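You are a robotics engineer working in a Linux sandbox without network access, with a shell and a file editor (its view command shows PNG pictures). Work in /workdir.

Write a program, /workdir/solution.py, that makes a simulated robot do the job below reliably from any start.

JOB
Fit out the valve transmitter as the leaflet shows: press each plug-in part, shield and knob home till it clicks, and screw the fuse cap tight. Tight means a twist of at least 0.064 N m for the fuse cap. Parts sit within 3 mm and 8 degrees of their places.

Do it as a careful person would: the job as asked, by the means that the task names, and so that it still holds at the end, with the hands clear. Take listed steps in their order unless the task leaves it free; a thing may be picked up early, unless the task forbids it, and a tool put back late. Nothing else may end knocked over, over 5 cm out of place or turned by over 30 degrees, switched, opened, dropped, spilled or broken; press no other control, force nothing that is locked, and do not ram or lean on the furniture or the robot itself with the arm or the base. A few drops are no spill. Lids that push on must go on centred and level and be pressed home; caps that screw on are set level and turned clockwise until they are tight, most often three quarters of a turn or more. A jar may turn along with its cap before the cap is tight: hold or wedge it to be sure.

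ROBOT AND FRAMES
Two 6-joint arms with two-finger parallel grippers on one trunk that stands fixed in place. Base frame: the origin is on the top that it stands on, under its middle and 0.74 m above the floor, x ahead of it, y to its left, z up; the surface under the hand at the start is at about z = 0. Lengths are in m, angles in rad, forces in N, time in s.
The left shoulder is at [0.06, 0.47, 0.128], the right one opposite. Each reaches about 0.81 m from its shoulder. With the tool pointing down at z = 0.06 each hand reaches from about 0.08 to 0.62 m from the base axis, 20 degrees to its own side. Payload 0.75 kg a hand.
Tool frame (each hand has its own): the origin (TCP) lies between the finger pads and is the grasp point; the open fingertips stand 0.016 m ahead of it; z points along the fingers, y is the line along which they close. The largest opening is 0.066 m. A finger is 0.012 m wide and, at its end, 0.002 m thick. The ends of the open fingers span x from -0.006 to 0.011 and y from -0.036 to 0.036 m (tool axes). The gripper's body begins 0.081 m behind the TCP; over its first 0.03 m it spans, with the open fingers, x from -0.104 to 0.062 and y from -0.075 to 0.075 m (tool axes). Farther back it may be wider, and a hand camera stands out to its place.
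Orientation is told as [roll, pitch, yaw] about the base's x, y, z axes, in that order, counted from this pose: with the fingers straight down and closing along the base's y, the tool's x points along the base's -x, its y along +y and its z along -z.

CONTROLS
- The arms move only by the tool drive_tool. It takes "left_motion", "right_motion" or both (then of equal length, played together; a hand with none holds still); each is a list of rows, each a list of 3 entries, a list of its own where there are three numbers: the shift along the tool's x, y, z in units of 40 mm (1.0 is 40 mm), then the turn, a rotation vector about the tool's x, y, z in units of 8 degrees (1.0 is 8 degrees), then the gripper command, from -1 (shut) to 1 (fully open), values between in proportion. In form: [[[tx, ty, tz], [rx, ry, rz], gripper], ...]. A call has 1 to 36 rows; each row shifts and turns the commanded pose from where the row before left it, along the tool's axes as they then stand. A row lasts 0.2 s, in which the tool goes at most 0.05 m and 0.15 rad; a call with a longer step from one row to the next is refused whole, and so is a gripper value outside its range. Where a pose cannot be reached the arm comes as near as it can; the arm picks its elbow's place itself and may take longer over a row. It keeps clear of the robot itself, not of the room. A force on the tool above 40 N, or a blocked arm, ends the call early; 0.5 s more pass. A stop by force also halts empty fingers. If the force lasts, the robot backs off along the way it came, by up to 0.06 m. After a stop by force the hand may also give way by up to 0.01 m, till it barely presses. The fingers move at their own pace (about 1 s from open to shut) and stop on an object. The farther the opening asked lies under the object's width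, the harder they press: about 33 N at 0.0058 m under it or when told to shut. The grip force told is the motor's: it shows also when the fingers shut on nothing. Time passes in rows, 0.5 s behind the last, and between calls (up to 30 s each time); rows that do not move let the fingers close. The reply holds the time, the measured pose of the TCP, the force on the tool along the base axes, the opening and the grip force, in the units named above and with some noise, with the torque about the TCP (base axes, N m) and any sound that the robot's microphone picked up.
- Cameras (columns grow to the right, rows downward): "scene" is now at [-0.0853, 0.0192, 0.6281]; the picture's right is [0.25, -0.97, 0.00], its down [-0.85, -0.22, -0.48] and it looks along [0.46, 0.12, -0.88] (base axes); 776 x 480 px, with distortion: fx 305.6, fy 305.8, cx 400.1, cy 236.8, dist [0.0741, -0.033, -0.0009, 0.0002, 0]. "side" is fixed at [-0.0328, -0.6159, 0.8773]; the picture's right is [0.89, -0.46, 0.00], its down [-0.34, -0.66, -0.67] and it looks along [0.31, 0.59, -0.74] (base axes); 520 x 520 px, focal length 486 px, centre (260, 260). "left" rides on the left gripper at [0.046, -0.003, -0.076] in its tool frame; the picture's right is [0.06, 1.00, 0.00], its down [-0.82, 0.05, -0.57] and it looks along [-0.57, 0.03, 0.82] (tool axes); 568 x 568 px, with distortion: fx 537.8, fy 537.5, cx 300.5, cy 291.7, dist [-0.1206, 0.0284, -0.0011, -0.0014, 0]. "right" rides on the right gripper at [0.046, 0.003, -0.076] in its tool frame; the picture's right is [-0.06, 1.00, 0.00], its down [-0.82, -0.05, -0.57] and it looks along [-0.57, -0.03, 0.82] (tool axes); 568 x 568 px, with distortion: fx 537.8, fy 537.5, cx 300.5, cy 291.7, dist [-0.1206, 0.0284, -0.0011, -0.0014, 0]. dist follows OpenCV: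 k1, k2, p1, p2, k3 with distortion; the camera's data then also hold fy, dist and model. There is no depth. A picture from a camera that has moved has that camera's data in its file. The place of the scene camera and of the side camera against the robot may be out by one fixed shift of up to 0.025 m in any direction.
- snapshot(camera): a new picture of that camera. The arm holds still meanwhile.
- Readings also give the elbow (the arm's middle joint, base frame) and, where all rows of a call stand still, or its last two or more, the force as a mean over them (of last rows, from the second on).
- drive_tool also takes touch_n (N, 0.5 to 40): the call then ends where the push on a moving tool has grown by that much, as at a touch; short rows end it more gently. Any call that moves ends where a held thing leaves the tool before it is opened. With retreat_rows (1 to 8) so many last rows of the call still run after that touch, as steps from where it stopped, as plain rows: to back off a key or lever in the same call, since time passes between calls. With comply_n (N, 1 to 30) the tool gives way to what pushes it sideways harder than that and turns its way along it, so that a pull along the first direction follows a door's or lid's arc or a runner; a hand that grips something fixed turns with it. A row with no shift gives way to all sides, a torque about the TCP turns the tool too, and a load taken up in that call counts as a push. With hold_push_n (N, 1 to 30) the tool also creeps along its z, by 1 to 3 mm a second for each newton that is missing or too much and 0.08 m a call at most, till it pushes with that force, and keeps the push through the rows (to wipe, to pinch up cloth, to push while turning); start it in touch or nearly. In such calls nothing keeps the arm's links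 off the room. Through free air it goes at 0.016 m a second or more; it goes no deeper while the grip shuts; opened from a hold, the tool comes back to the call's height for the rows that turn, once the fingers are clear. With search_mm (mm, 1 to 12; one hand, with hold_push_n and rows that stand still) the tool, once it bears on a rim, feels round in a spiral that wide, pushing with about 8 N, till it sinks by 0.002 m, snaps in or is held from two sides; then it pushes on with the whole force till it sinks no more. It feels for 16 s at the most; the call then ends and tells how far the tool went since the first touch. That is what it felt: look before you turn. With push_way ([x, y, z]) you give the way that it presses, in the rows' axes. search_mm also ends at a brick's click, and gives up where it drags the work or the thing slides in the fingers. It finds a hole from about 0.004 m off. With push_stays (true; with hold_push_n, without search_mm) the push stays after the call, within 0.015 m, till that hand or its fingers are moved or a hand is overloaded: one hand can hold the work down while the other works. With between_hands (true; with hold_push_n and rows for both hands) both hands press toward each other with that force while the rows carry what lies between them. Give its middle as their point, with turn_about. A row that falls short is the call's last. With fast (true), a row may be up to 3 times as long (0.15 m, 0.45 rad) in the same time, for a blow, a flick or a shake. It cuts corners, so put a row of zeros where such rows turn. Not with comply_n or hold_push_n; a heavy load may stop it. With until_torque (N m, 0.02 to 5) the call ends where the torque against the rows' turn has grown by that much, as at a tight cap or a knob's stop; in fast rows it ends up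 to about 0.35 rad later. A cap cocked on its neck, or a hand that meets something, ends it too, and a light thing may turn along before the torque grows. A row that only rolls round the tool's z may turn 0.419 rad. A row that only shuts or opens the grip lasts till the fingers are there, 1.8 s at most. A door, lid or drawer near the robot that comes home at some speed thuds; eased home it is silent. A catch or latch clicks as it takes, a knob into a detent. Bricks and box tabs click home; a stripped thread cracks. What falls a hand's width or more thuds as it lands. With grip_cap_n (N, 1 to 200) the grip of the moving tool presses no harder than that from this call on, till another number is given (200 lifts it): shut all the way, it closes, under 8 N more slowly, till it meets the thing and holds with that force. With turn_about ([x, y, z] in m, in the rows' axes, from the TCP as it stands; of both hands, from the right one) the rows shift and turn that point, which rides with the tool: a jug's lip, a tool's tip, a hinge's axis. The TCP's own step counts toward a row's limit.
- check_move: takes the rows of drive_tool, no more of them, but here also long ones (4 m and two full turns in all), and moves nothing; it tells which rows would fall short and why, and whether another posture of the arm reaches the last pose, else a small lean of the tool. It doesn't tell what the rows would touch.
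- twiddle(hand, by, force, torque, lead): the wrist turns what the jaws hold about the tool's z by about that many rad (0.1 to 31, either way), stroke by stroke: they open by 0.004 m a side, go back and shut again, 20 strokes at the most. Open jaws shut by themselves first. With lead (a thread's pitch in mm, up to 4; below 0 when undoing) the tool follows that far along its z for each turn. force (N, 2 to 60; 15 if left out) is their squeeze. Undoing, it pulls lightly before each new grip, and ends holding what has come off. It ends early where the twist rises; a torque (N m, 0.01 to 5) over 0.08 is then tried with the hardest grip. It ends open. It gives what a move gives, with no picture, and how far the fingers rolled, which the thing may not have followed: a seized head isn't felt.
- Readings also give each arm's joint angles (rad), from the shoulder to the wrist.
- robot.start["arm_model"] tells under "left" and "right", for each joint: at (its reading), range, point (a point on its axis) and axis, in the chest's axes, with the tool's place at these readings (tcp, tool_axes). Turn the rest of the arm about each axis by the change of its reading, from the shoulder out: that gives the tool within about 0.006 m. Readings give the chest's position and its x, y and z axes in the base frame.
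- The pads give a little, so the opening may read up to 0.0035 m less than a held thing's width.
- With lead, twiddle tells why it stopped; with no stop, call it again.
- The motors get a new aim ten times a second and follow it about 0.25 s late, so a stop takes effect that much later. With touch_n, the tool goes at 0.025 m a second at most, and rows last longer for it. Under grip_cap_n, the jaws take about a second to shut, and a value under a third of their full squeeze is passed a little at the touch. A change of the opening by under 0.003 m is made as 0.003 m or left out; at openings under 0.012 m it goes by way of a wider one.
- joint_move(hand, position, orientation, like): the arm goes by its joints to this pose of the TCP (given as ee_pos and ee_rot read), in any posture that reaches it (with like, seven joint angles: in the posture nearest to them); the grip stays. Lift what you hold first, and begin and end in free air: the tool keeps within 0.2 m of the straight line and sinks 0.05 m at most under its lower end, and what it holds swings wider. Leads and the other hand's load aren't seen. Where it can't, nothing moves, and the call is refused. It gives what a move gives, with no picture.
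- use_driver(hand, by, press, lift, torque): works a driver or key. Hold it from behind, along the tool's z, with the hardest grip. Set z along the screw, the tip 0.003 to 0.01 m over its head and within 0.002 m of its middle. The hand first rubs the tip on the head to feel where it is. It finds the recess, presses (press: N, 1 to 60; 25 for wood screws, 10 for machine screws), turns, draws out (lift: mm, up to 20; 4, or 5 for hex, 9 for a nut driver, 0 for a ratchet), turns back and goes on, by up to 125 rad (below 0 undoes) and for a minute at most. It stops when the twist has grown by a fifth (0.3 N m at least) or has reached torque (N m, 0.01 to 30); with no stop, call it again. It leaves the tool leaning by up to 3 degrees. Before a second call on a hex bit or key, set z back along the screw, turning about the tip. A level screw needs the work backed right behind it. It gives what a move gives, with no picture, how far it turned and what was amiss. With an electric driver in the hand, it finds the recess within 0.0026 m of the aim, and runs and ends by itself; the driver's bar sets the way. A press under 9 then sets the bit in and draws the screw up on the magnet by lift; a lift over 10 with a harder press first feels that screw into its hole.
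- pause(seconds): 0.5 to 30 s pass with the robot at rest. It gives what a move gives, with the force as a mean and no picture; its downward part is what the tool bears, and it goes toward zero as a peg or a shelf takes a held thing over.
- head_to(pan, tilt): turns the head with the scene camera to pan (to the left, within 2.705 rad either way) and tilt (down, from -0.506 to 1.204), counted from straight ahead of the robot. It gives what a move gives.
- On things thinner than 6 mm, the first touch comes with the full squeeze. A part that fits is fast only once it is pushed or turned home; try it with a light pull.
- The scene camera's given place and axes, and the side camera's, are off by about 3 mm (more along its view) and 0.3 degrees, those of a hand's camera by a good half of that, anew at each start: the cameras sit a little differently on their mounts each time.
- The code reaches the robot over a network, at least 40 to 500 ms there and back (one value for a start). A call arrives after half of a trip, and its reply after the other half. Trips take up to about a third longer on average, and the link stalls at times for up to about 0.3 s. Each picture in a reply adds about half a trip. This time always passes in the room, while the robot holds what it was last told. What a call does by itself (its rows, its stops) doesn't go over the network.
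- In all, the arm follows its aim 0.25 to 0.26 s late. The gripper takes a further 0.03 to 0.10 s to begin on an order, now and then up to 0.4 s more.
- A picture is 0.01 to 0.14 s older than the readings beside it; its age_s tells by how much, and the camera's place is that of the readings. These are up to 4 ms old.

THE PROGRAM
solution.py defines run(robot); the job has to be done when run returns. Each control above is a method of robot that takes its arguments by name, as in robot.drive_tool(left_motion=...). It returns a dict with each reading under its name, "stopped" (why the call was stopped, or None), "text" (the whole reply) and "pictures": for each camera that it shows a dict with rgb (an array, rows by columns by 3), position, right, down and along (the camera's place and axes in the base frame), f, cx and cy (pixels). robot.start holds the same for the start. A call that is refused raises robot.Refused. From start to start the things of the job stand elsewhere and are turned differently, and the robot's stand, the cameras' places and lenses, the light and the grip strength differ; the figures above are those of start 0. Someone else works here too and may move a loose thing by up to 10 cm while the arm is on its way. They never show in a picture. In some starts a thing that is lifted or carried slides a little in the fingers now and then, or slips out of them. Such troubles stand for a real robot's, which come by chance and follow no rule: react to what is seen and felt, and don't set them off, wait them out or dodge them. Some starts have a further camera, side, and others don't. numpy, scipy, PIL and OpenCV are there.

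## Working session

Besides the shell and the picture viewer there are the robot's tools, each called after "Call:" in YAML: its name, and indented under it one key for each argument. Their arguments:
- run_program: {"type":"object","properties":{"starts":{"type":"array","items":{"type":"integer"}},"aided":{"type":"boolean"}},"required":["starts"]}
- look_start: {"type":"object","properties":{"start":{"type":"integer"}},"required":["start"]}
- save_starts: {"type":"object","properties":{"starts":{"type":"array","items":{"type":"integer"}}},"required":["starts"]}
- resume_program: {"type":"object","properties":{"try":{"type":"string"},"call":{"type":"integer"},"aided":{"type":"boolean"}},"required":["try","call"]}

Start 0 reads:
time: 0.0
left_ee_pos: [0.2805, 0.2172, 0.2934]
left_ee_rot: [0.007, 0.002, 0.002]
left_force: [0.4, -0.7, 0.1]
left_torque: [0.05, 0.03, -0.02]
left_opening: 0.066
left_grasp_force: 0.0
left_joint angles: [0.855, -0.054, 0.0, 1.414, -0.002, 1.787, 0.855]
left_elbow: [0.089, 0.437, 0.431]
right_ee_pos: [0.3958, -0.4697, 0.2044]
right_ee_rot: [0.002, 0.011, -0.004]
right_force: [0.0, 0.6, -0.6]
right_torque: [-0.04, -0.02, 0.01]
right_opening: 0.066
right_grasp_force: 0.0
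right_joint angles: [0.0, -0.066, 0.0, 1.728, 0.002, 1.492, 0.002]
right_elbow: [0.0992, -0.4701, 0.4311]
chest position: [-0.0001, 0.0001, 0.128]
chest axes: [[1.0, 0.0, 0.0], [0.0, 1.0, 0.0], [0.0, 0.0, 1.0]]
head pan, tilt: [0.251, 1.07]
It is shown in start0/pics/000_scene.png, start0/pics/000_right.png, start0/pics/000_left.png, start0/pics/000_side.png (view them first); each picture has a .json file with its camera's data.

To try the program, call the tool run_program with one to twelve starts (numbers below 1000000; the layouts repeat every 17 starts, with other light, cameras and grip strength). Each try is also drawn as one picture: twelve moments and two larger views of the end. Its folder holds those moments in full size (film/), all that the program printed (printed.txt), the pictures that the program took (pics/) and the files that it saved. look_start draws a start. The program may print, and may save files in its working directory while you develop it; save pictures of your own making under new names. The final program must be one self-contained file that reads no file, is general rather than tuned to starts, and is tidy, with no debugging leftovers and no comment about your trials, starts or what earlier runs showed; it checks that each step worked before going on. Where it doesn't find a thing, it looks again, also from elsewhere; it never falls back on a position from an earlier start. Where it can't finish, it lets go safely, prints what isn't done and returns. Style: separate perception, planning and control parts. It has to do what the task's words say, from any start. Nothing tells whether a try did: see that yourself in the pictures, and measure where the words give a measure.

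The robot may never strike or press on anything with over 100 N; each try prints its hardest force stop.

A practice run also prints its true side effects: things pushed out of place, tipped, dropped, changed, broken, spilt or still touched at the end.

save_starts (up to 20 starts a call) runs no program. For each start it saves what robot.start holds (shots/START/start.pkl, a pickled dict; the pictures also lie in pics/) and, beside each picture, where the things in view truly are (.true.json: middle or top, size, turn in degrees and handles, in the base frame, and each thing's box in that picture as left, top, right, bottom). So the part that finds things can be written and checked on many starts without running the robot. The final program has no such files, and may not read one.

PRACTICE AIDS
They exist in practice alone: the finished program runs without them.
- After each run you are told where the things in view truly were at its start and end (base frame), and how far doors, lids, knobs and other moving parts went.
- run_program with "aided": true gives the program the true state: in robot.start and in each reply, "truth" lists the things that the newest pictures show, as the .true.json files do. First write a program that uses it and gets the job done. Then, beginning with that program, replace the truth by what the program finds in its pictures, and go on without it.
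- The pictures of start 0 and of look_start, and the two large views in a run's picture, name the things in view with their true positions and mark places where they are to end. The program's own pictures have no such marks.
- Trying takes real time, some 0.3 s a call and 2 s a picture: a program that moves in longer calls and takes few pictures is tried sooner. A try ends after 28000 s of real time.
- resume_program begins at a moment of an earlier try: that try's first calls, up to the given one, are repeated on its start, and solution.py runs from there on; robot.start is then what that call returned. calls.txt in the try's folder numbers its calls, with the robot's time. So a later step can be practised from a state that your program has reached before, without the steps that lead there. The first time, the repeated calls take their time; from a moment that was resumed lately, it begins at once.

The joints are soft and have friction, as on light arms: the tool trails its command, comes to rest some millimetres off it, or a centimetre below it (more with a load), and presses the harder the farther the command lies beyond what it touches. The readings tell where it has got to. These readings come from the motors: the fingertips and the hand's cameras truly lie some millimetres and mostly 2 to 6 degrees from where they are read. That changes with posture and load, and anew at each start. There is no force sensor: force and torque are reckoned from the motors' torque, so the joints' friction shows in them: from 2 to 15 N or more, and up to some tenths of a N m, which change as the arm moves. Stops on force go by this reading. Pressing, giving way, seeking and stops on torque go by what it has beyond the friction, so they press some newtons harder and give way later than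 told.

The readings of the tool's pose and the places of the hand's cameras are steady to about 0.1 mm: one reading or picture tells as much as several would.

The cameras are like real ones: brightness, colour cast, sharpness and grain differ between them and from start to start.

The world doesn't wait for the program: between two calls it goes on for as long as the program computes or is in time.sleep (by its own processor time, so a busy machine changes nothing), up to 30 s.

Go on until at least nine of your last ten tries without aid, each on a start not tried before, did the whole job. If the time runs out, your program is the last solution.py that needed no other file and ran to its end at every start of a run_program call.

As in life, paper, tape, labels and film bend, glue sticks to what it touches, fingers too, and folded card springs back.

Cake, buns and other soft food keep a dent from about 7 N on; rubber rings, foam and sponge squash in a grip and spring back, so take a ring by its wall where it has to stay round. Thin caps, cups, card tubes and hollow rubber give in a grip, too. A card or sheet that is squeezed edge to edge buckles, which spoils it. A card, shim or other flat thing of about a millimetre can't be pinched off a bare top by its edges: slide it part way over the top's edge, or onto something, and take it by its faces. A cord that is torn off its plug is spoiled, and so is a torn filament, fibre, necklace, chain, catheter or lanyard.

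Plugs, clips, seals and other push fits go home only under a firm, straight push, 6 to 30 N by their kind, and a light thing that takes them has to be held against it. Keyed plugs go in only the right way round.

```bash
cd /workdir; ls -laR . | head -60; cat start0/pics/*.json; nproc; free -g; python3 -V; pip list 2>/dev/null
```

```text
.:
total 16
drwxr-xr-x  4 agent agent 4096 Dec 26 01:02 .
drwxr-xr-x 22 root  root  4096 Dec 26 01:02 ..
drwxr-xr-x  2 agent agent 4096 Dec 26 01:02 pics
drwxr-xr-x  3 agent agent 4096 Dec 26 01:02 start0

./pics:
total 8
drwxr-xr-x 2 agent agent 4096 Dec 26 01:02 .
drwxr-xr-x 4 agent agent 4096 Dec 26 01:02 ..

./start0:
total 12
drwxr-xr-x 3 agent agent 4096 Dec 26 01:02 .
drwxr-xr-x 4 agent agent 4096 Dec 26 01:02 ..
drwxr-xr-x 2 agent agent 4096 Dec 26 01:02 pics

./start0/pics:
total 1692
drwxr-xr-x 2 agent agent   4096 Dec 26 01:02 .
drwxr-xr-x 3 agent agent   4096 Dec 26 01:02 ..
-rw-r--r-- 1 agent agent    276 Jan  1  1970 000_left.json
-rw-r--r-- 1 agent agent 483455 Jan  1  1970 000_left.png
-rw-r--r-- 1 agent agent    278 Jan  1  1970 000_right.json
-rw-r--r-- 1 agent agent 345640 Jan  1  1970 000_right.png
-rw-r--r-- 1 agent agent    277 Jan  1  1970 000_scene.json
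-rw-r--r-- 1 agent agent 477876 Jan  1  1970 000_scene.png
-rw-r--r-- 1 agent agent    198 Jan  1  1970 000_side.json
-rw-r--r-- 1 agent agent 391561 Jan  1  1970 000_side.png
{"position": [0.2342, 0.2142, 0.3701], "right": [-0.06, 0.9981, 0.0065], "down": [0.8181, 0.0454, 0.5732], "along": [0.5719, 0.0398, -0.8194], "f": 537.8, "cx": 300.5, "cy": 291.7, "fy": 537.5, "dist": [-0.1206, 0.0284, -0.0011, -0.0014, 0], "model": "radial", "age_s": 0.038}{"position": [0.3499, -0.4665, 0.2813], "right": [0.0641, 0.998, 0.0008], "down": [0.823, -0.0533, 0.5656], "along": [0.5645, -0.0355, -0.8247], "f": 537.8, "cx": 300.5, "cy": 291.7, "fy": 537.5, "dist": [-0.1206, 0.0284, -0.0011, -0.0014, 0], "model": "radial", "age_s": 0.036}{"position": [-0.0853, 0.0192, 0.6281], "right": [0.2495, -0.9684, 0.0], "down": [-0.8497, -0.2189, -0.4797], "along": [0.4645, 0.1197, -0.8775], "f": 305.6, "cx": 400.1, "cy": 236.8, "fy": 305.8, "dist": [0.0741, -0.033, -0.0009, 0.0002, 0], "model": "radial", "age_s": 0.021}{"position": [-0.0328, -0.6159, 0.8773], "right": [0.8888, -0.4582, 0.0], "down": [-0.3413, -0.6621, -0.6671], "along": [0.3057, 0.593, -0.7449], "f": 486.3, "cx": 260.0, "cy": 260.0, "age_s": 0.12}2
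               total        used        free      shared  buff/cache   available
Mem:               3           0           3           0           0           3
Swap:              0           0           0
Python 3.13.15
```

View /workdir/start0/pics/000_scene.png

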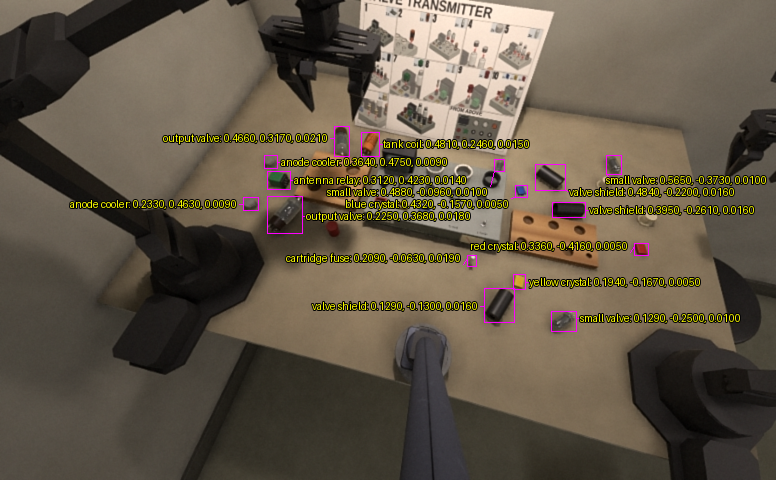

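View /workdir/start0/pics/000_right.png

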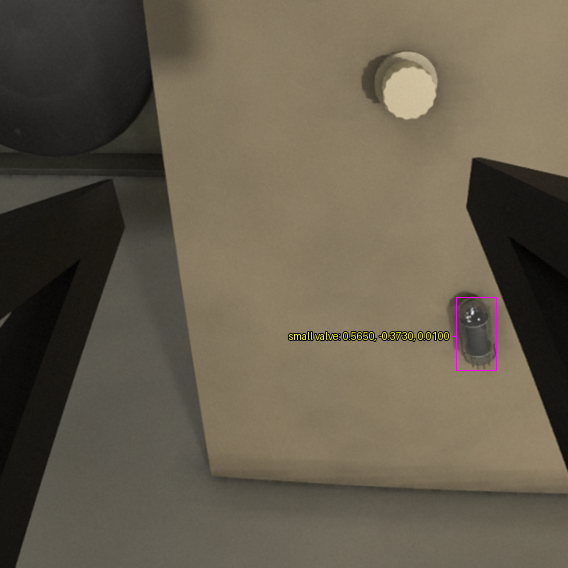

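View /workdir/start0/pics/000_left.png

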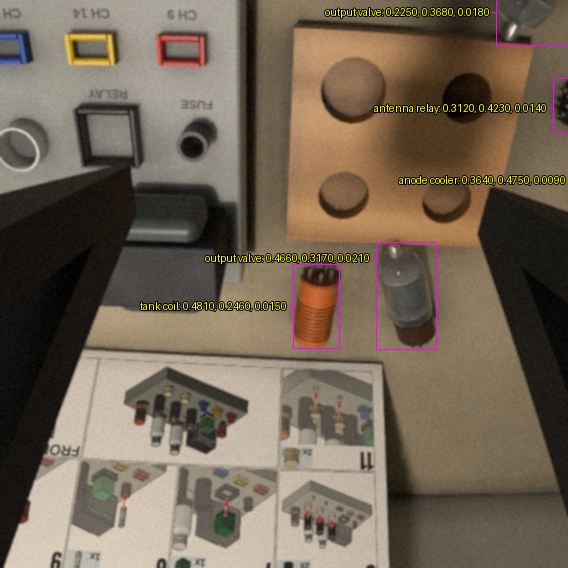

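View /workdir/start0/pics/000_side.png

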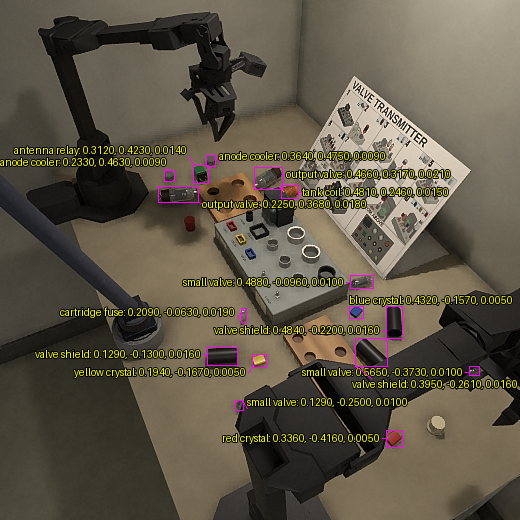

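Call:
save_starts:
  starts: [0,1,2,3,4,5,6,7,8,9,10,11,12,13,14,15,16]

```text
shots/0: start.pkl, pics/000_scene.true.json, pics/000_right.true.json, pics/000_left.true.json, pics/000_side.true.json
shots/1: start.pkl, pics/000_scene.true.json, pics/000_right.true.json, pics/000_left.true.json, pics/000_side.true.json
shots/2: start.pkl, pics/000_scene.true.json, pics/000_right.true.json, pics/000_left.true.json, pics/000_side.true.json
shots/3: start.pkl, pics/000_scene.true.json, pics/000_right.true.json, pics/000_left.true.json, pics/000_side.true.json
shots/4: start.pkl, pics/000_scene.true.json, pics/000_right.true.json, pics/000_left.true.json, pics/000_side.true.json
shots/5: start.pkl, pics/000_scene.true.json, pics/000_right.true.json, pics/000_left.true.json, pics/000_side.true.json
shots/6: start.pkl, pics/000_scene.true.json, pics/000_right.true.json, pics/000_left.true.json, pics/000_side.true.json
shots/7: start.pkl, pics/000_scene.true.json, pics/000_right.true.json, pics/000_left.true.json, pics/000_side.true.json
shots/8: start.pkl, pics/000_scene.true.json, pics/000_right.true.json, pics/000_left.true.json, pics/000_side.true.json
shots/9: start.pkl, pics/000_scene.true.json, pics/000_right.true.json, pics/000_left.true.json, pics/000_side.true.json
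shots/10: start.pkl, pics/000_scene.true.json, pics/000_right.true.json, pics/000_left.true.json, pics/000_side.true.json
shots/11: start.pkl, pics/000_scene.true.json, pics/000_right.true.json, pics/000_left.true.json, pics/000_side.true.json
shots/12: start.pkl, pics/000_scene.true.json, pics/000_right.true.json, pics/000_left.true.json, pics/000_side.true.json
shots/13: start.pkl, pics/000_scene.true.json, pics/000_right.true.json, pics/000_left.true.json, pics/000_side.true.json
shots/14: start.pkl, pics/000_scene.true.json, pics/000_right.true.json, pics/000_left.true.json, pics/000_side.true.json
shots/15: start.pkl, pics/000_scene.true.json, pics/000_right.true.json, pics/000_left.true.json, pics/000_side.true.json
shots/16: start.pkl, pics/000_scene.true.json, pics/000_right.true.json, pics/000_left.true.json, pics/000_side.true.json
```

```bash
cd /workdir; ls shots/0 shots/0/pics; python3 -c "
import json,pickle
d=json.load(open('shots/0/pics/000_scene.true.json'))
print(type(d))
for t in (d if isinstance(d,list) else d.items()): print(t)
s=pickle.load(open('shots/0/start.pkl','rb'))
for k,v in s.items():
    if k=='pictures': print(k,{a:{c:(d if c!='rgb' else d.shape) for c,d in b.items()} for a,b in v.items()})
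    else: print(k,v)
"; python3 -c "
import numpy,scipy,cv2,PIL;print(numpy.__version__,scipy.__version__,cv2.__version__,PIL.__version__)"; ls $(python3 -c "import numpy,os;print(os.path.dirname(os.path.dirname(numpy.__file__)))"); which gcc g++ cc
```

```text
shots/0:
pics
start.pkl

shots/0/pics:
000_left.json
000_left.png
000_left.true.json
000_right.json
000_right.png
000_right.true.json
000_scene.json
000_scene.png
000_scene.true.json
000_side.json
000_side.png
000_side.true.json
<class 'dict'>
('time_s', 0.0)
('things', [{'name': 'anode cooler', 'centre': [0.233, 0.463, 0.009], 'size': [0.026, 0.026, 0.018], 'yaw': -68.0, 'tilt': 0, 'foot_top_z': [0.0, 0.018], 'box': [243, 197, 258, 210]}, {'name': 'anode cooler', 'centre': [0.364, 0.475, 0.009], 'size': [0.026, 0.026, 0.018], 'yaw': 40.0, 'tilt': 0, 'foot_top_z': [0.0, 0.018], 'box': [264, 155, 277, 168]}, {'name': 'cartridge fuse', 'centre': [0.209, -0.063, 0.019], 'size': [0.01, 0.01, 0.038], 'yaw': -1.0, 'tilt': 0, 'foot_top_z': [0.0, 0.038], 'box': [467, 255, 476, 266]}, {'name': 'output valve', 'centre': [0.466, 0.317, 0.021], 'size': [0.036, 0.036, 0.104], 'yaw': 21.0, 'tilt': 84, 'foot_top_z': [-0.003, 0.044], 'box': [334, 126, 349, 156]}, {'name': 'output valve', 'centre': [0.225, 0.368, 0.018], 'size': [0.036, 0.036, 0.104], 'yaw': -106.0, 'tilt': 90, 'foot_top_z': [-0.003, 0.039], 'box': [267, 196, 302, 233]}, {'name': 'tank coil', 'centre': [0.481, 0.246, 0.015], 'size': [0.03, 0.03, 0.067], 'yaw': 177.0, 'tilt': 90, 'foot_top_z': [0.0, 0.03], 'box': [361, 132, 379, 156]}, {'name': 'antenna relay', 'centre': [0.312, 0.423, 0.014], 'size': [0.028, 0.028, 0.044], 'yaw': 89.0, 'tilt': 90, 'foot_top_z': [0.0, 0.028], 'box': [267, 171, 290, 189]}, {'name': 'small valve', 'centre': [0.565, -0.373, 0.01], 'size':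 [0.021, 0.021, 0.054], 'yaw': 108.0, 'tilt': 90, 'foot_top_z': [-0.002, 0.023], 'box': [606, 155, 621, 174]}, {'name': 'valve shield', 'centre': [0.484, -0.22, 0.016], 'size': [0.031, 0.031, 0.059], 'yaw': 55.0, 'tilt': 90, 'foot_top_z': [0.0, 0.031], 'box': [535, 164, 565, 190]}, {'name': 'small valve', 'centre': [0.488, -0.096, 0.01], 'size': [0.021, 0.021, 0.054], 'yaw': 81.0, 'tilt': 90, 'foot_top_z': [-0.002, 0.023], 'box': [494, 159, 504, 171]}, {'name': 'valve shield', 'centre': [0.129, -0.13, 0.016], 'size': [0.031, 0.031, 0.059], 'yaw': 157.0, 'tilt': 90, 'foot_top_z': [0.0, 0.031], 'box': [484, 288, 514, 322]}, {'name': 'small valve', 'centre': [0.129, -0.25, 0.01], 'size': [0.021, 0.021, 0.054], 'yaw': 45.0, 'tilt': 90, 'foot_top_z': [-0.002, 0.023], 'box': [551, 311, 576, 331]}, {'name': 'valve shield', 'centre': [0.395, -0.261, 0.016], 'size': [0.031, 0.031, 0.059], 'yaw': -80.0, 'tilt': 90, 'foot_top_z': [0.0, 0.031], 'box': [552, 202, 585, 217]}, {'name': 'red crystal', 'centre': [0.336, -0.416, 0.005], 'size': [0.019, 0.009, 0.028], 'yaw': -82.0, 'tilt': 90, 'foot_top_z': [0.0, 0.009], 'box': [634, 243, 648, 255]}, {'name': 'yellow crystal', 'centre': [0.194, -0.167, 0.005], 'size': [0.019, 0.009, 0.028], 'yaw': -97.0, 'tilt': 90, 'foot_top_z': [0.0, 0.009], 'box': [513, 274, 525, 289]}, {'name': 'blue crystal', 'centre': [0.432, -0.157, 0.005], 'size': [0.019, 0.009, 0.028], 'yaw': 110.0, 'tilt': 90, 'foot_top_z': [0.0, 0.009], 'box': [515, 185, 527, 197]}])
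stopped None
text time: 0.0
left_ee_pos: [0.2805, 0.2172, 0.2934]
left_ee_rot: [0.007, 0.002, 0.002]
left_force: [0.4, -0.7, 0.1]
left_torque: [0.05, 0.03, -0.02]
left_opening: 0.066
left_grasp_force: 0.0
left_joint angles: [0.855, -0.054, 0.0, 1.414, -0.002, 1.787, 0.855]
left_elbow: [0.089, 0.437, 0.431]
right_ee_pos: [0.3958, -0.4697, 0.2044]
right_ee_rot: [0.002, 0.011, -0.004]
right_force: [0.0, 0.6, -0.6]
right_torque: [-0.04, -0.02, 0.01]
right_opening: 0.066
right_grasp_force: 0.0
right_joint angles: [0.0, -0.066, 0.0, 1.728, 0.002, 1.492, 0.002]
right_elbow: [0.0992, -0.4701, 0.4311]
chest position: [-0.0001, 0.0001, 0.128]
chest axes: [[1.0, 0.0, 0.0], [0.0, 1.0, 0.0], [0.0, 0.0, 1.0]]
head pan, tilt: [0.251, 1.07]
time 0.0
left_ee_pos [0.2805, 0.2172, 0.2934]
left_ee_rot [0.007, 0.002, 0.002]
left_force [0.4, -0.7, 0.1]
left_torque [0.05, 0.03, -0.02]
left_opening 0.066
left_grasp_force 0.0
left_joint angles [0.855, -0.054, 0.0, 1.414, -0.002, 1.787, 0.855]
left_elbow [0.089, 0.437, 0.431]
right_ee_pos [0.3958, -0.4697, 0.2044]
right_ee_rot [0.002, 0.011, -0.004]
right_force [0.0, 0.6, -0.6]
right_torque [-0.04, -0.02, 0.01]
right_opening 0.066
right_grasp_force 0.0
right_joint angles [0.0, -0.066, 0.0, 1.728, 0.002, 1.492, 0.002]
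right_elbow [0.0992, -0.4701, 0.4311]
chest position [-0.0001, 0.0001, 0.128]
chest axes [[1.0, 0.0, 0.0], [0.0, 1.0, 0.0], [0.0, 0.0, 1.0]]
head pan, tilt [0.251, 1.07]
pictures {'scene': {'position': array([-0.0853,  0.0192,  0.6281]), 'right': array([ 0.2495, -0.9684,  0.    ]), 'down': array([-0.8497, -0.2189, -0.4797]), 'along': array([ 0.4645,  0.1197, -0.8775]), 'f': 305.6, 'cx': 400.1, 'cy': 236.8, 'fy': 305.8, 'dist': array([ 0.0741, -0.033 , -0.0009,  0.0002,  0.    ]), 'model': 'radial', 'age_s': 0.021, 'rgb': (480, 776, 3)}, 'right': {'position': array([ 0.3499, -0.4665,  0.2813]), 'right': array([6.41e-02, 9.98e-01, 8.00e-04]), 'down': array([ 0.823 , -0.0533,  0.5656]), 'along': array([ 0.5645, -0.0355, -0.8247]), 'f': 537.8, 'cx': 300.5, 'cy': 291.7, 'fy': 537.5, 'dist': array([-0.1206,  0.0284, -0.0011, -0.0014,  0.    ]), 'model': 'radial', 'age_s': 0.036, 'rgb': (568, 568, 3)}, 'left': {'position': array([0.2342, 0.2142, 0.3701]), 'right': array([-0.06  ,  0.9981,  0.0065]), 'down': array([0.8181, 0.0454, 0.5732]), 'along': array([ 0.5719,  0.0398, -0.8194]), 'f': 537.8, 'cx': 300.5, 'cy': 291.7, 'fy': 537.5, 'dist': array([-0.1206,  0.0284, -0.0011, -0.0014,  0.    ]), 'model': 'radial', 'age_s': 0.038, 'rgb': (568, 568, 3)}, 'side': {'position': array([-0.0328, -0.6159,  0.8773]), 'right': array([ 0.8888, -0.4582,  0.    ]), 'down': array([-0.3413, -0.6621, -0.6671]), 'along': array([ 0.3057,  0.593 , -0.7449]), 'f': 486.3, 'cx': 260.0, 'cy': 260.0, 'age_s': 0.12, 'rgb': (520, 520, 3)}}
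arm_model {'left': {'at': [0.85504, -0.05341, 0.0, 1.41424, -0.00175, 1.78774, 0.85504], 'range': [[-3.05433, 3.05433], [-1.81514, 1.22173], [0.0, 0.0], [0.03491, 3.10669], [-3.05433, 3.05433], [-1.8326, 2.19911], [-3.05433, 3.05433]], 'point': [[0.06, 0.47, -0.048], [0.06, 0.47, 0.0], [0.06, 0.47, 0.0], [0.0885, 0.4372, 0.3028], [0.2169, 0.2896, 0.3445], [0.281, 0.2158, 0.3653], [0.2807, 0.2165, 0.2605]], 'axis': [[0.0, 0.0, -1.0], [0.7546, 0.6561, 0.0], [0.0, 0.0, 0.0], [0.7546, 0.6561, 0.0], [-0.6417, 0.7381, -0.2083], [0.7544, 0.6564, 0.0017], [0.0034, -0.0065, 1.0]], 'slides': [False, False, False, False, False, False, False], 'tcp': [0.2804, 0.2171, 0.1655], 'tool_axes': [[-1.0, -0.001, 0.0026], [-0.001, 1.0, 0.0065], [-0.0026, 0.0065, -1.0]]}, 'right': {'at': [-0.00052, -0.06667, 0.0, 1.7284, 0.00157, 1.49173, 0.00227], 'range': [[-3.05433, 3.05433], [-1.81514, 1.22173], [0.0, 0.0], [0.03491, 3.10669], [-3.05433, 3.05433], [-1.8326, 2.19911], [-3.05433, 3.05433]], 'point': [[0.06, -0.47, -0.048], [0.06, -0.47, 0.0], [0.06, -0.47, 0.0], [0.0994, -0.47, 0.3033], [0.2986, -0.4701, 0.2852], [0.3982, -0.4702, 0.2761], [0.3969, -0.47, 0.1714]], 'axis': [[0.0, 0.0, 1.0], [0.0005, 1.0, 0.0], [0.0, 0.0, 0.0], [0.0005, 1.0, 0.0], [0.9959, -0.0005, -0.0908], [0.0006, 1.0, 0.0016], [-0.0118, 0.0016, -0.9999]], 'slides': [False, False, False, False, False, False, False], 'tcp': [0.3959, -0.4698, 0.0764], 'tool_axes': [[-0.9999, 0.0037, 0.011], [0.0038, 1.0, 0.0015], [-0.011, 0.0016, -0.9999]]}}
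2.3.5 1.16.1 4.12.0 12.3.0
OpenGL
PIL
__pycache__
absl
absl_py-2.2.2.dist-info
etils
etils-1.12.0.dist-info
fsspec
fsspec-2024.12.0.dist-info
glfw
glfw-2.10.0.dist-info
importlib_resources
importlib_resources-6.4.4.dist-info
mujoco
mujoco-3.10.0.dist-info
mujoco.libs
numpy
numpy-2.3.5.dist-info
numpy.libs
pillow-12.3.0.dist-info
pillow.libs
pyopengl-3.1.10.dist-info
scipy
scipy-1.16.1.dist-info
scipy.libs
typing_extensions-4.15.0.dist-info
typing_extensions.py
zipp
zipp-3.21.0.dist-infowhich: no gcc in (/usr/local/sbin:/usr/local/bin:/usr/sbin:/usr/bin:/sbin:/bin)
which: no g++ in (/usr/local/sbin:/usr/local/bin:/usr/sbin:/usr/bin:/sbin:/bin)
which: no cc in (/usr/local/sbin:/usr/local/bin:/usr/sbin:/usr/bin:/sbin:/bin)
```

```bash
cd /workdir; mkdir -p tmp; python3 -c "
import cv2,numpy as np
ims=[cv2.imread(f'shots/{i}/pics/000_scene.png') for i in range(17)]
print([i.shape for i in ims])
a=cv2.resize(ims[0][0:360,200:720],None,fx=3,fy=3,interpolation=cv2.INTER_CUBIC);cv2.imwrite('tmp/a.png',a)
m=np.vstack([np.hstack(ims[i:i+2]) for i in (1,3,5)]);cv2.imwrite('tmp/b.png',m)
"; cat shots/0/pics/000_scene.true.json | python3 -c "
import json,sys
d=json.load(sys.stdin);print(d.keys())"; cat shots/0/pics/000_left.true.json
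```

```text
[(480, 776, 3), (480, 776, 3), (480, 776, 3), (480, 776, 3), (480, 776, 3), (480, 776, 3), (480, 776, 3), (480, 776, 3), (480, 776, 3), (480, 776, 3), (480, 776, 3), (480, 776, 3), (480, 776, 3), (480, 776, 3), (480, 776, 3), (480, 776, 3), (480, 776, 3)]
dict_keys(['time_s', 'things'])
{"time_s": 0.0, "things": [{"name": "anode cooler", "centre": [0.233, 0.463, 0.009], "size": [0.026, 0.026, 0.018], "yaw": -68.0, "tilt": 0, "foot_top_z": [0.0, 0.018]}, {"name": "anode cooler", "centre": [0.364, 0.475, 0.009], "size": [0.026, 0.026, 0.018], "yaw": 40.0, "tilt": 0, "foot_top_z": [0.0, 0.018], "box": [606, 173, 609, 187]}, {"name": "cartridge fuse", "centre": [0.209, -0.063, 0.019], "size": [0.01, 0.01, 0.038], "yaw": -1.0, "tilt": 0, "foot_top_z": [0.0, 0.038]}, {"name": "output valve", "centre": [0.466, 0.317, 0.021], "size": [0.036, 0.036, 0.104], "yaw": 21.0, "tilt": 84, "foot_top_z": [-0.003, 0.044], "box": [376, 242, 436, 349]}, {"name": "output valve", "centre": [0.225, 0.368, 0.018], "size": [0.036, 0.036, 0.104], "yaw": -106.0, "tilt": 90, "foot_top_z": [-0.003, 0.039], "box": [496, -15, 569, 45]}, {"name": "tank coil", "centre": [0.481, 0.246, 0.015], "size": [0.03, 0.03, 0.067], "yaw": 177.0, "tilt": 90, "foot_top_z": [0.0, 0.03], "box": [293, 264, 339, 348]}, {"name": "antenna relay", "centre": [0.312, 0.423, 0.014], "size": [0.028, 0.028, 0.044], "yaw": 89.0, "tilt": 90, "foot_top_z": [0.0, 0.028], "box": [553, 78, 608, 133]}, {"name": "small valve", "centre": [0.565, -0.373, 0.01], "size": [0.021, 0.021, 0.054], "yaw": 108.0, "tilt": 90, "foot_top_z": [-0.002, 0.023]}, {"name": "valve shield", "centre": [0.484, -0.22, 0.016], "size": [0.031, 0.031, 0.059], "yaw": 55.0, "tilt": 90, "foot_top_z": [0.0, 0.031]}, {"name": "small valve", "centre": [0.488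, -0.096, 0.01], "size": [0.021, 0.021, 0.054], "yaw": 81.0, "tilt": 90, "foot_top_z": [-0.002, 0.023]}, {"name": "valve shield", "centre": [0.129, -0.13, 0.016], "size": [0.031, 0.031, 0.059], "yaw": 157.0, "tilt": 90, "foot_top_z": [0.0, 0.031]}, {"name": "small valve", "centre": [0.129, -0.25, 0.01], "size": [0.021, 0.021, 0.054], "yaw": 45.0, "tilt": 90, "foot_top_z": [-0.002, 0.023]}, {"name": "valve shield", "centre": [0.395, -0.261, 0.016], "size": [0.031, 0.031, 0.059], "yaw": -80.0, "tilt": 90, "foot_top_z": [0.0, 0.031]}, {"name": "red crystal", "centre": [0.336, -0.416, 0.005], "size": [0.019, 0.009, 0.028], "yaw": -82.0, "tilt": 90, "foot_top_z": [0.0, 0.009]}, {"name": "yellow crystal", "centre": [0.194, -0.167, 0.005], "size": [0.019, 0.009, 0.028], "yaw": -97.0, "tilt": 90, "foot_top_z": [0.0, 0.009]}, {"name": "blue crystal", "centre": [0.432, -0.157, 0.005], "size": [0.019, 0.009, 0.028], "yaw": 110.0, "tilt": 90, "foot_top_z": [0.0, 0.009]}]}
```

View /workdir/tmp/a.png

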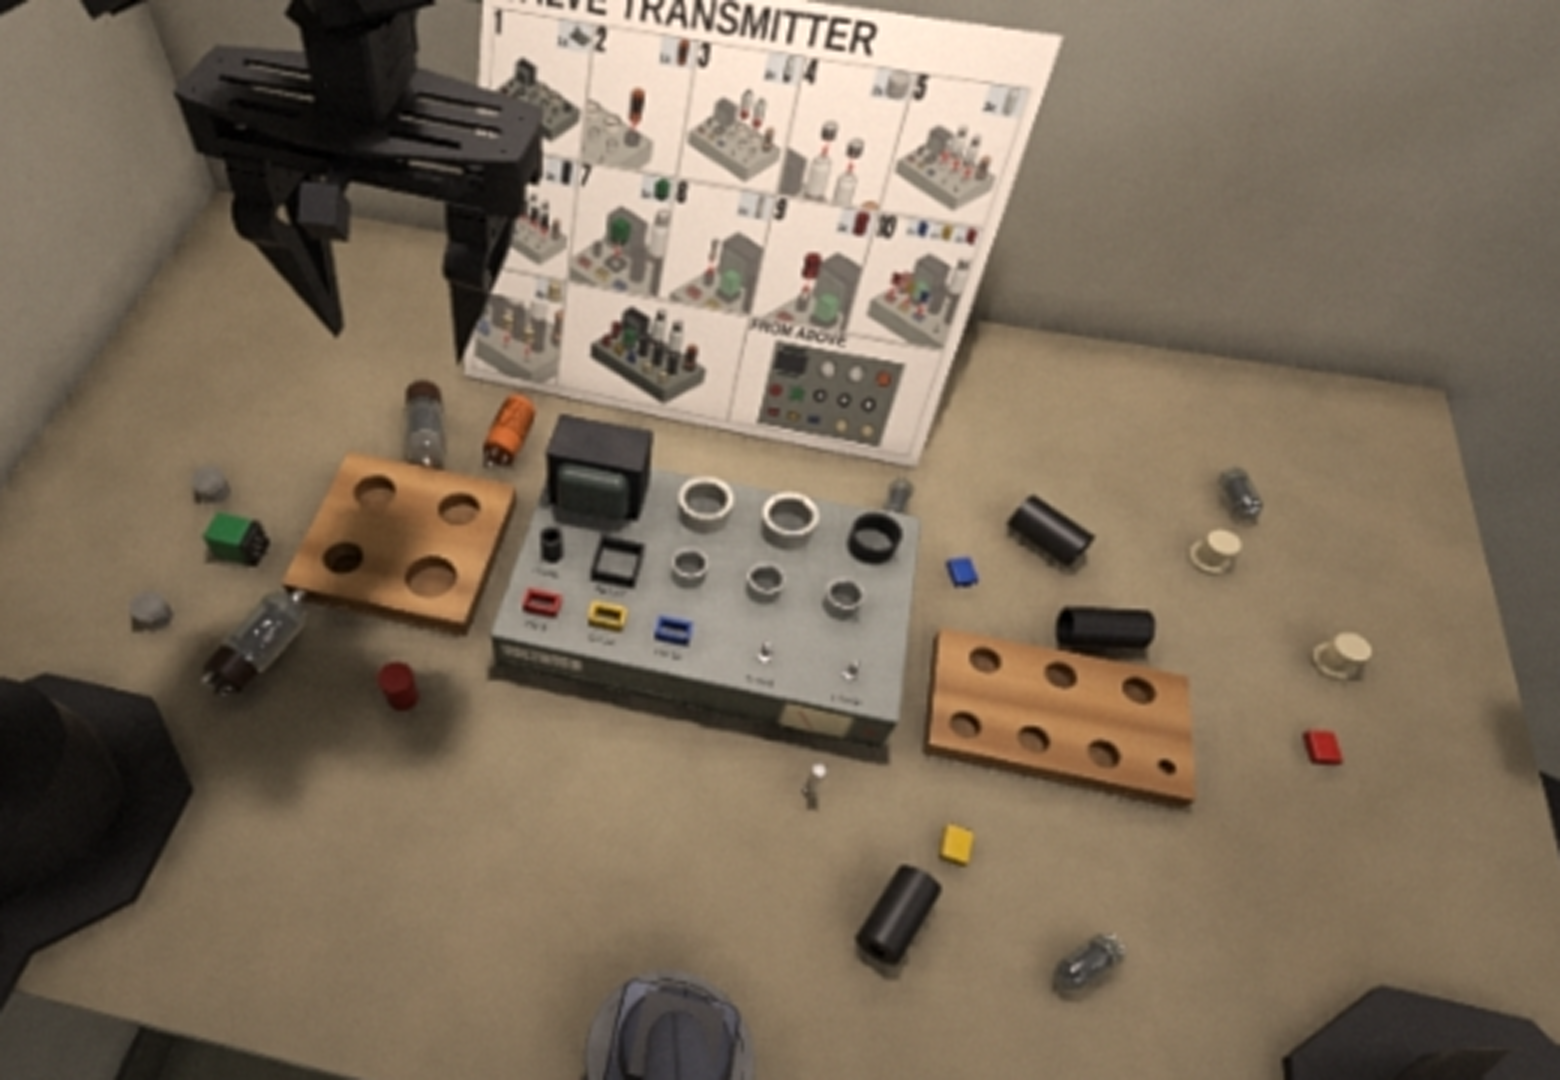

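View /workdir/tmp/b.png

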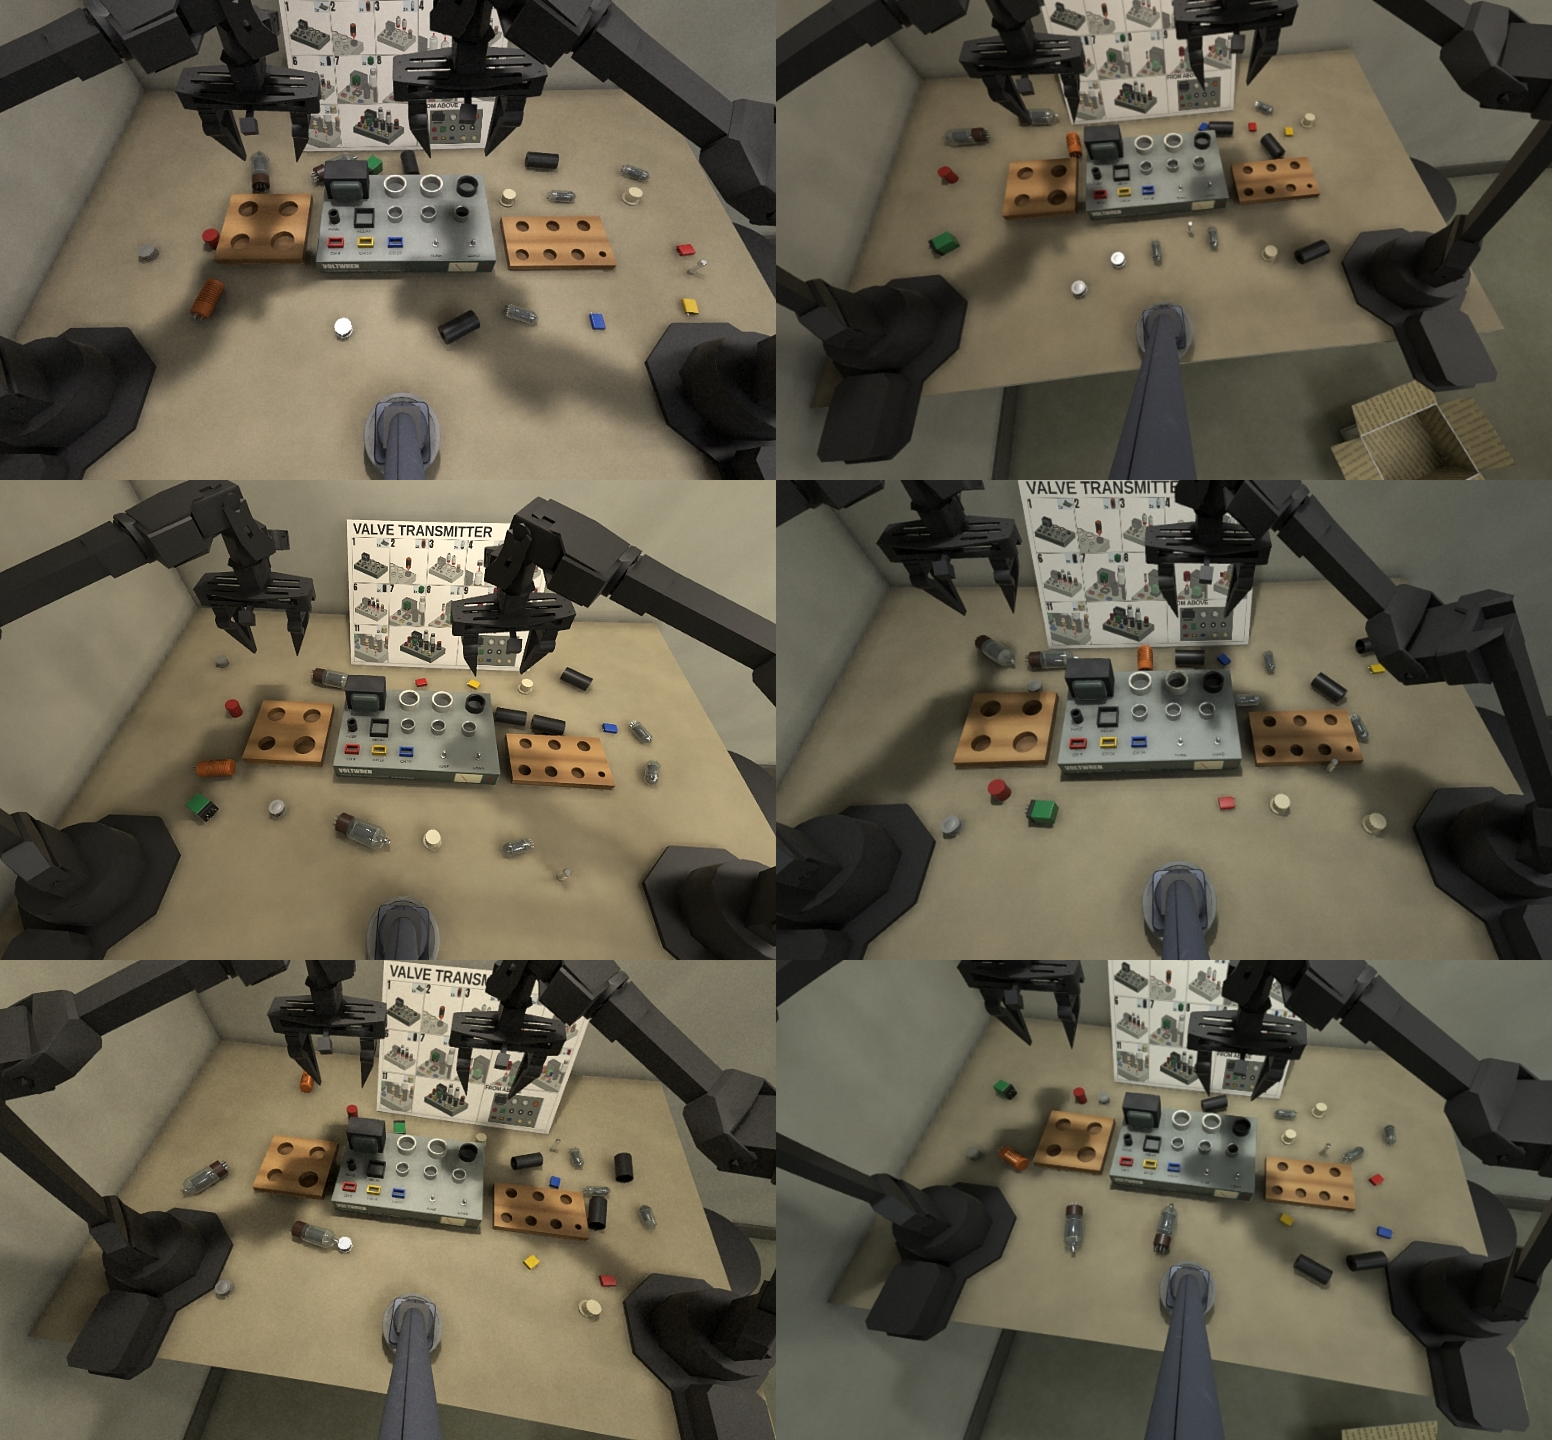

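```bash
cd /workdir; python3 -c "
import json,pickle,glob,collections
R=collections.defaultdict(list)
for i in range(17):
    seen={}
    for f in glob.glob(f'shots/{i}/pics/*.true.json'):
        for t in json.load(open(f))['things']:
            seen[(t['name'],tuple(t['centre']))]=t
    s=pickle.load(open(f'shots/{i}/start.pkl','rb'))
    print(i,len(seen),list(s['pictures']),s['left_ee_pos'],s['right_ee_pos'],s['head pan, tilt'],s['pictures']['scene']['position'],s['pictures']['scene']['f'],s['pictures']['left']['f'],s['pictures']['right']['f'])
    for t in seen.values(): R[t['name']].append((i,)+tuple(t['centre'])+(t['tilt'],))
import numpy as np
for k,v in R.items():
    v=np.array(v);print(k,len(v),'x',v[:,1].min(),v[:,1].max(),'y',v[:,2].min(),v[:,2].max(),'z',sorted(set(v[:,3])),'tilt',collections.Counter(v[:,4].astype(int).tolist()))
" | sed 's/np.float64//g'
cat > solution.py <<'E'
import numpy as np
from scipy.spatial.transform import Rotation as Rot
R0=np.diag([-1.,1,-1])
def run(robot):
    print(robot.start.get('truth'))
    r=robot.joint_move(hand='left',position=[0.25,0.33,0.3],orientation=[0,0,0]); print(r['text'])
    for p,o in (([0.40,-0.03,0.22],[0,-1.75,0]),([0.40,0.1,0.22],[0,-1.75,0]),([0.40,-0.03,0.22],[0,-0.6,0]),([0.42,0.08,0.22],[0,-0.6,0]),([0.44,0.08,0.13],[0,-0.6,0]),([0.44,0.0,0.13],[0,-0.6,0])):
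        try:
            r=robot.joint_move(hand='right',position=p,orientation=o); print(r['text'])
            r=robot.snapshot(camera='right')
        except robot.Refused as e: print('refused',e)
E
```

```text
0 16 ['scene', 'right', 'left', 'side'] [0.2805, 0.2172, 0.2934] [0.3958, -0.4697, 0.2044] [0.251, 1.07] [-0.0853  0.0192  0.6281] 305.6 537.8 537.8
1 16 ['scene', 'right', 'left', 'side'] [0.3126, 0.1678, 0.2393] [0.2827, -0.0664, 0.2828] [-0.007, 0.997] [-7.650e-02 -5.000e-04  6.341e-01] 398.5 537.8 537.8
2 16 ['scene', 'right', 'left', 'side'] [0.3227, 0.1463, 0.2392] [0.3269, -0.1358, 0.2756] [-0.103, 1.121] [-0.0878 -0.0074  0.6243] 309.2 537.8 537.8
3 16 ['scene', 'right', 'left', 'side'] [0.3573, 0.2179, 0.2405] [0.3313, -0.1247, 0.2382] [0.056, 0.923] [-0.0708  0.005   0.6403] 363.7 537.8 537.8
4 16 ['scene', 'right', 'left', 'side'] [0.3632, 0.2582, 0.2402] [0.3517, -0.0422, 0.2373] [-0.031, 0.991] [-0.0762 -0.0026  0.6344] 384.2 537.8 537.8
5 16 ['scene', 'right', 'left', 'side'] [0.3172, 0.1587, 0.261] [0.347, -0.0724, 0.2383] [0.143, 1.056] [-0.0824  0.0113  0.6292] 322.7 537.8 537.8
6 16 ['scene', 'right', 'left', 'side'] [0.3226, 0.2665, 0.2666] [0.2882, -0.0335, 0.2375] [0.141, 1.133] [-0.0893  0.0101  0.6235] 308.5 537.8 537.8
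7 16 ['scene', 'right', 'left', 'side'] [0.3269, 0.1372, 0.239] [0.3427, -0.0896, 0.2383] [-0.253, 0.946] [-0.0753 -0.022   0.6383] 316.9 537.8 537.8
8 16 ['scene', 'right', 'left', 'side'] [0.3443, 0.2375, 0.2401] [0.3723, -0.6581, 0.2274] [-0.117, 1.054] [-0.082  -0.0091  0.6294] 374.6 537.8 537.8
9 16 ['scene', 'right', 'left', 'side'] [0.3119, 0.1686, 0.2701] [0.3289, -0.1313, 0.2393] [0.122, 1.136] [-0.0894  0.0087  0.6232] 308.8 537.8 537.8
10 16 ['scene', 'right', 'left', 'side'] [0.3379, 0.1068, 0.239] [0.3116, -0.1686, 0.2394] [0.033, 0.888] [-0.0681  0.003   0.6436] 327.1 537.8 537.8
11 16 ['scene', 'right', 'left', 'side'] [0.3103, 0.1721, 0.28] [0.342, -0.0933, 0.2386] [-0.082, 0.955] [-0.0734 -0.007   0.6377] 349.1 537.8 537.8
12 16 ['scene', 'right', 'left', 'side'] [0.3044, 0.1813, 0.2399] [0.3476, -0.0698, 0.2375] [0.005, 1.028] [-7.920e-02  5.000e-04  6.314e-01] 350.0 537.8 537.8
13 16 ['scene', 'right', 'left', 'side'] [0.3, 0.1889, 0.2672] [0.2885, -0.0307, 0.238] [0.016, 0.927] [-0.071   0.0014  0.6401] 328.1 537.8 537.8
14 16 ['scene', 'right', 'left', 'side'] [0.3207, 0.1518, 0.2391] [0.3268, -0.1368, 0.239] [0.091, 0.997] [-0.0769  0.0076  0.634 ] 384.7 537.8 537.8
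15 16 ['scene', 'right', 'left', 'side'] [0.2756, 0.0914, 0.2853] [0.3284, -0.1325, 0.2773] [-0.133, 1.052] [-0.082  -0.0104  0.6295] 314.1 537.8 537.8
16 16 ['scene', 'right', 'left', 'side'] [0.3078, 0.2838, 0.3011] [0.2889, -0.0252, 0.238] [-0.012, 0.922] [-0.0705 -0.0011  0.6406] 357.4 537.8 537.8
anode cooler 34 x 0.02 0.593 y -0.024 0.51 z [(0.009)] tilt Counter({0: 34})
cartridge fuse 17 x 0.1 0.454 y -0.497 0.023 z [(0.019)] tilt Counter({0: 17})
output valve 34 x 0.094 0.562 y 0.001 0.496 z [(0.018), (0.019), (0.021)] tilt Counter({90: 32, 84: 1, 86: 1})
tank coil 17 x 0.109 0.564 y 0.053 0.496 z [(0.015)] tilt Counter({90: 17})
antenna relay 17 x 0.076 0.516 y 0.058 0.502 z [(0.014)] tilt Counter({90: 17})
small valve 51 x 0.084 0.613 y -0.514 0.003 z [(0.01), (0.011)] tilt Counter({90: 51})
valve shield 51 x 0.042 0.574 y -0.503 -0.011 z [(0.016)] tilt Counter({90: 51})
red crystal 17 x 0.136 0.547 y -0.502 -0.015 z [(0.005)] tilt Counter({90: 17})
yellow crystal 17 x 0.143 0.507 y -0.468 0.028 z [(0.005)] tilt Counter({90: 17})
blue crystal 17 x 0.147 0.504 y -0.52 -0.029 z [(0.005)] tilt Counter({90: 17})
```

Call:
look_start:
  start: 3

```text
time: 0.0
left_ee_pos: [0.3573, 0.2179, 0.2405]
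left_ee_rot: [0.007, 0.007, 0.0]
left_force: [0.0, -0.8, -0.5]
left_torque: [0.02, 0.0, -0.02]
left_opening: 0.066
left_grasp_force: 0.0
left_joint angles: [0.703, 0.11, 0.0, 1.391, 0.0, 1.649, 0.702]
left_elbow: [0.1311, 0.4099, 0.4201]
right_ee_pos: [0.3313, -0.1247, 0.2382]
right_ee_rot: [-0.009, 0.008, 0.003]
right_force: [-1.3, 0.6, -0.1]
right_torque: [0.0, -0.03, 0.04]
right_opening: 0.066
right_grasp_force: 0.1
right_joint angles: [0.904, 0.297, 0.0, 1.138, 0.002, 1.721, 0.901]
right_elbow: [0.149, -0.3559, 0.3981]
chest position: [-0.0001, -0.0001, 0.1284]
chest axes: [[1.0, -0.0002, 0.0], [0.0002, 1.0, 0.0], [0.0, 0.0, 1.0]]
head pan, tilt: [0.056, 0.923]
pictures: runs/002_start3/pics/000_scene.png, runs/002_start3/pics/000_right.png, runs/002_start3/pics/000_left.png, runs/002_start3/pics/000_side.png
```

```bash
cd /workdir; cat > solution.py <<'E'
import numpy as np
def run(robot):
    print(robot.start.get('truth'))
    r=robot.joint_move(hand='left',position=[0.25,0.38,0.3],orientation=[0,0,0]); print(r['text'])
    for p,o in (([0.35,-0.03,0.25],[0,-0.6,0]),([0.40,0.14,0.27],[0,-0.65,0]),([0.40,0.0,0.27],[0,-0.65,0]),([0.46,0.16,0.25],[0,-0.65,0]),([0.46,0.06,0.25],[0,-0.65,0]),([0.46,-0.03,0.25],[0,-0.65,0]),([0.45,-0.03,0.17],[0,-0.5,0]),([0.45,0.06,0.17],[0,-0.5,0]),([0.45,0.14,0.17],[0,-0.5,0])):
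        try:
            r=robot.joint_move(hand='right',position=p,orientation=o); print(r['right_ee_pos'],r['right_ee_rot'],r['time'])
            r=robot.snapshot(camera='right')
        except robot.Refused as e: print('refused',e)
E
```

```text
(no output)
```

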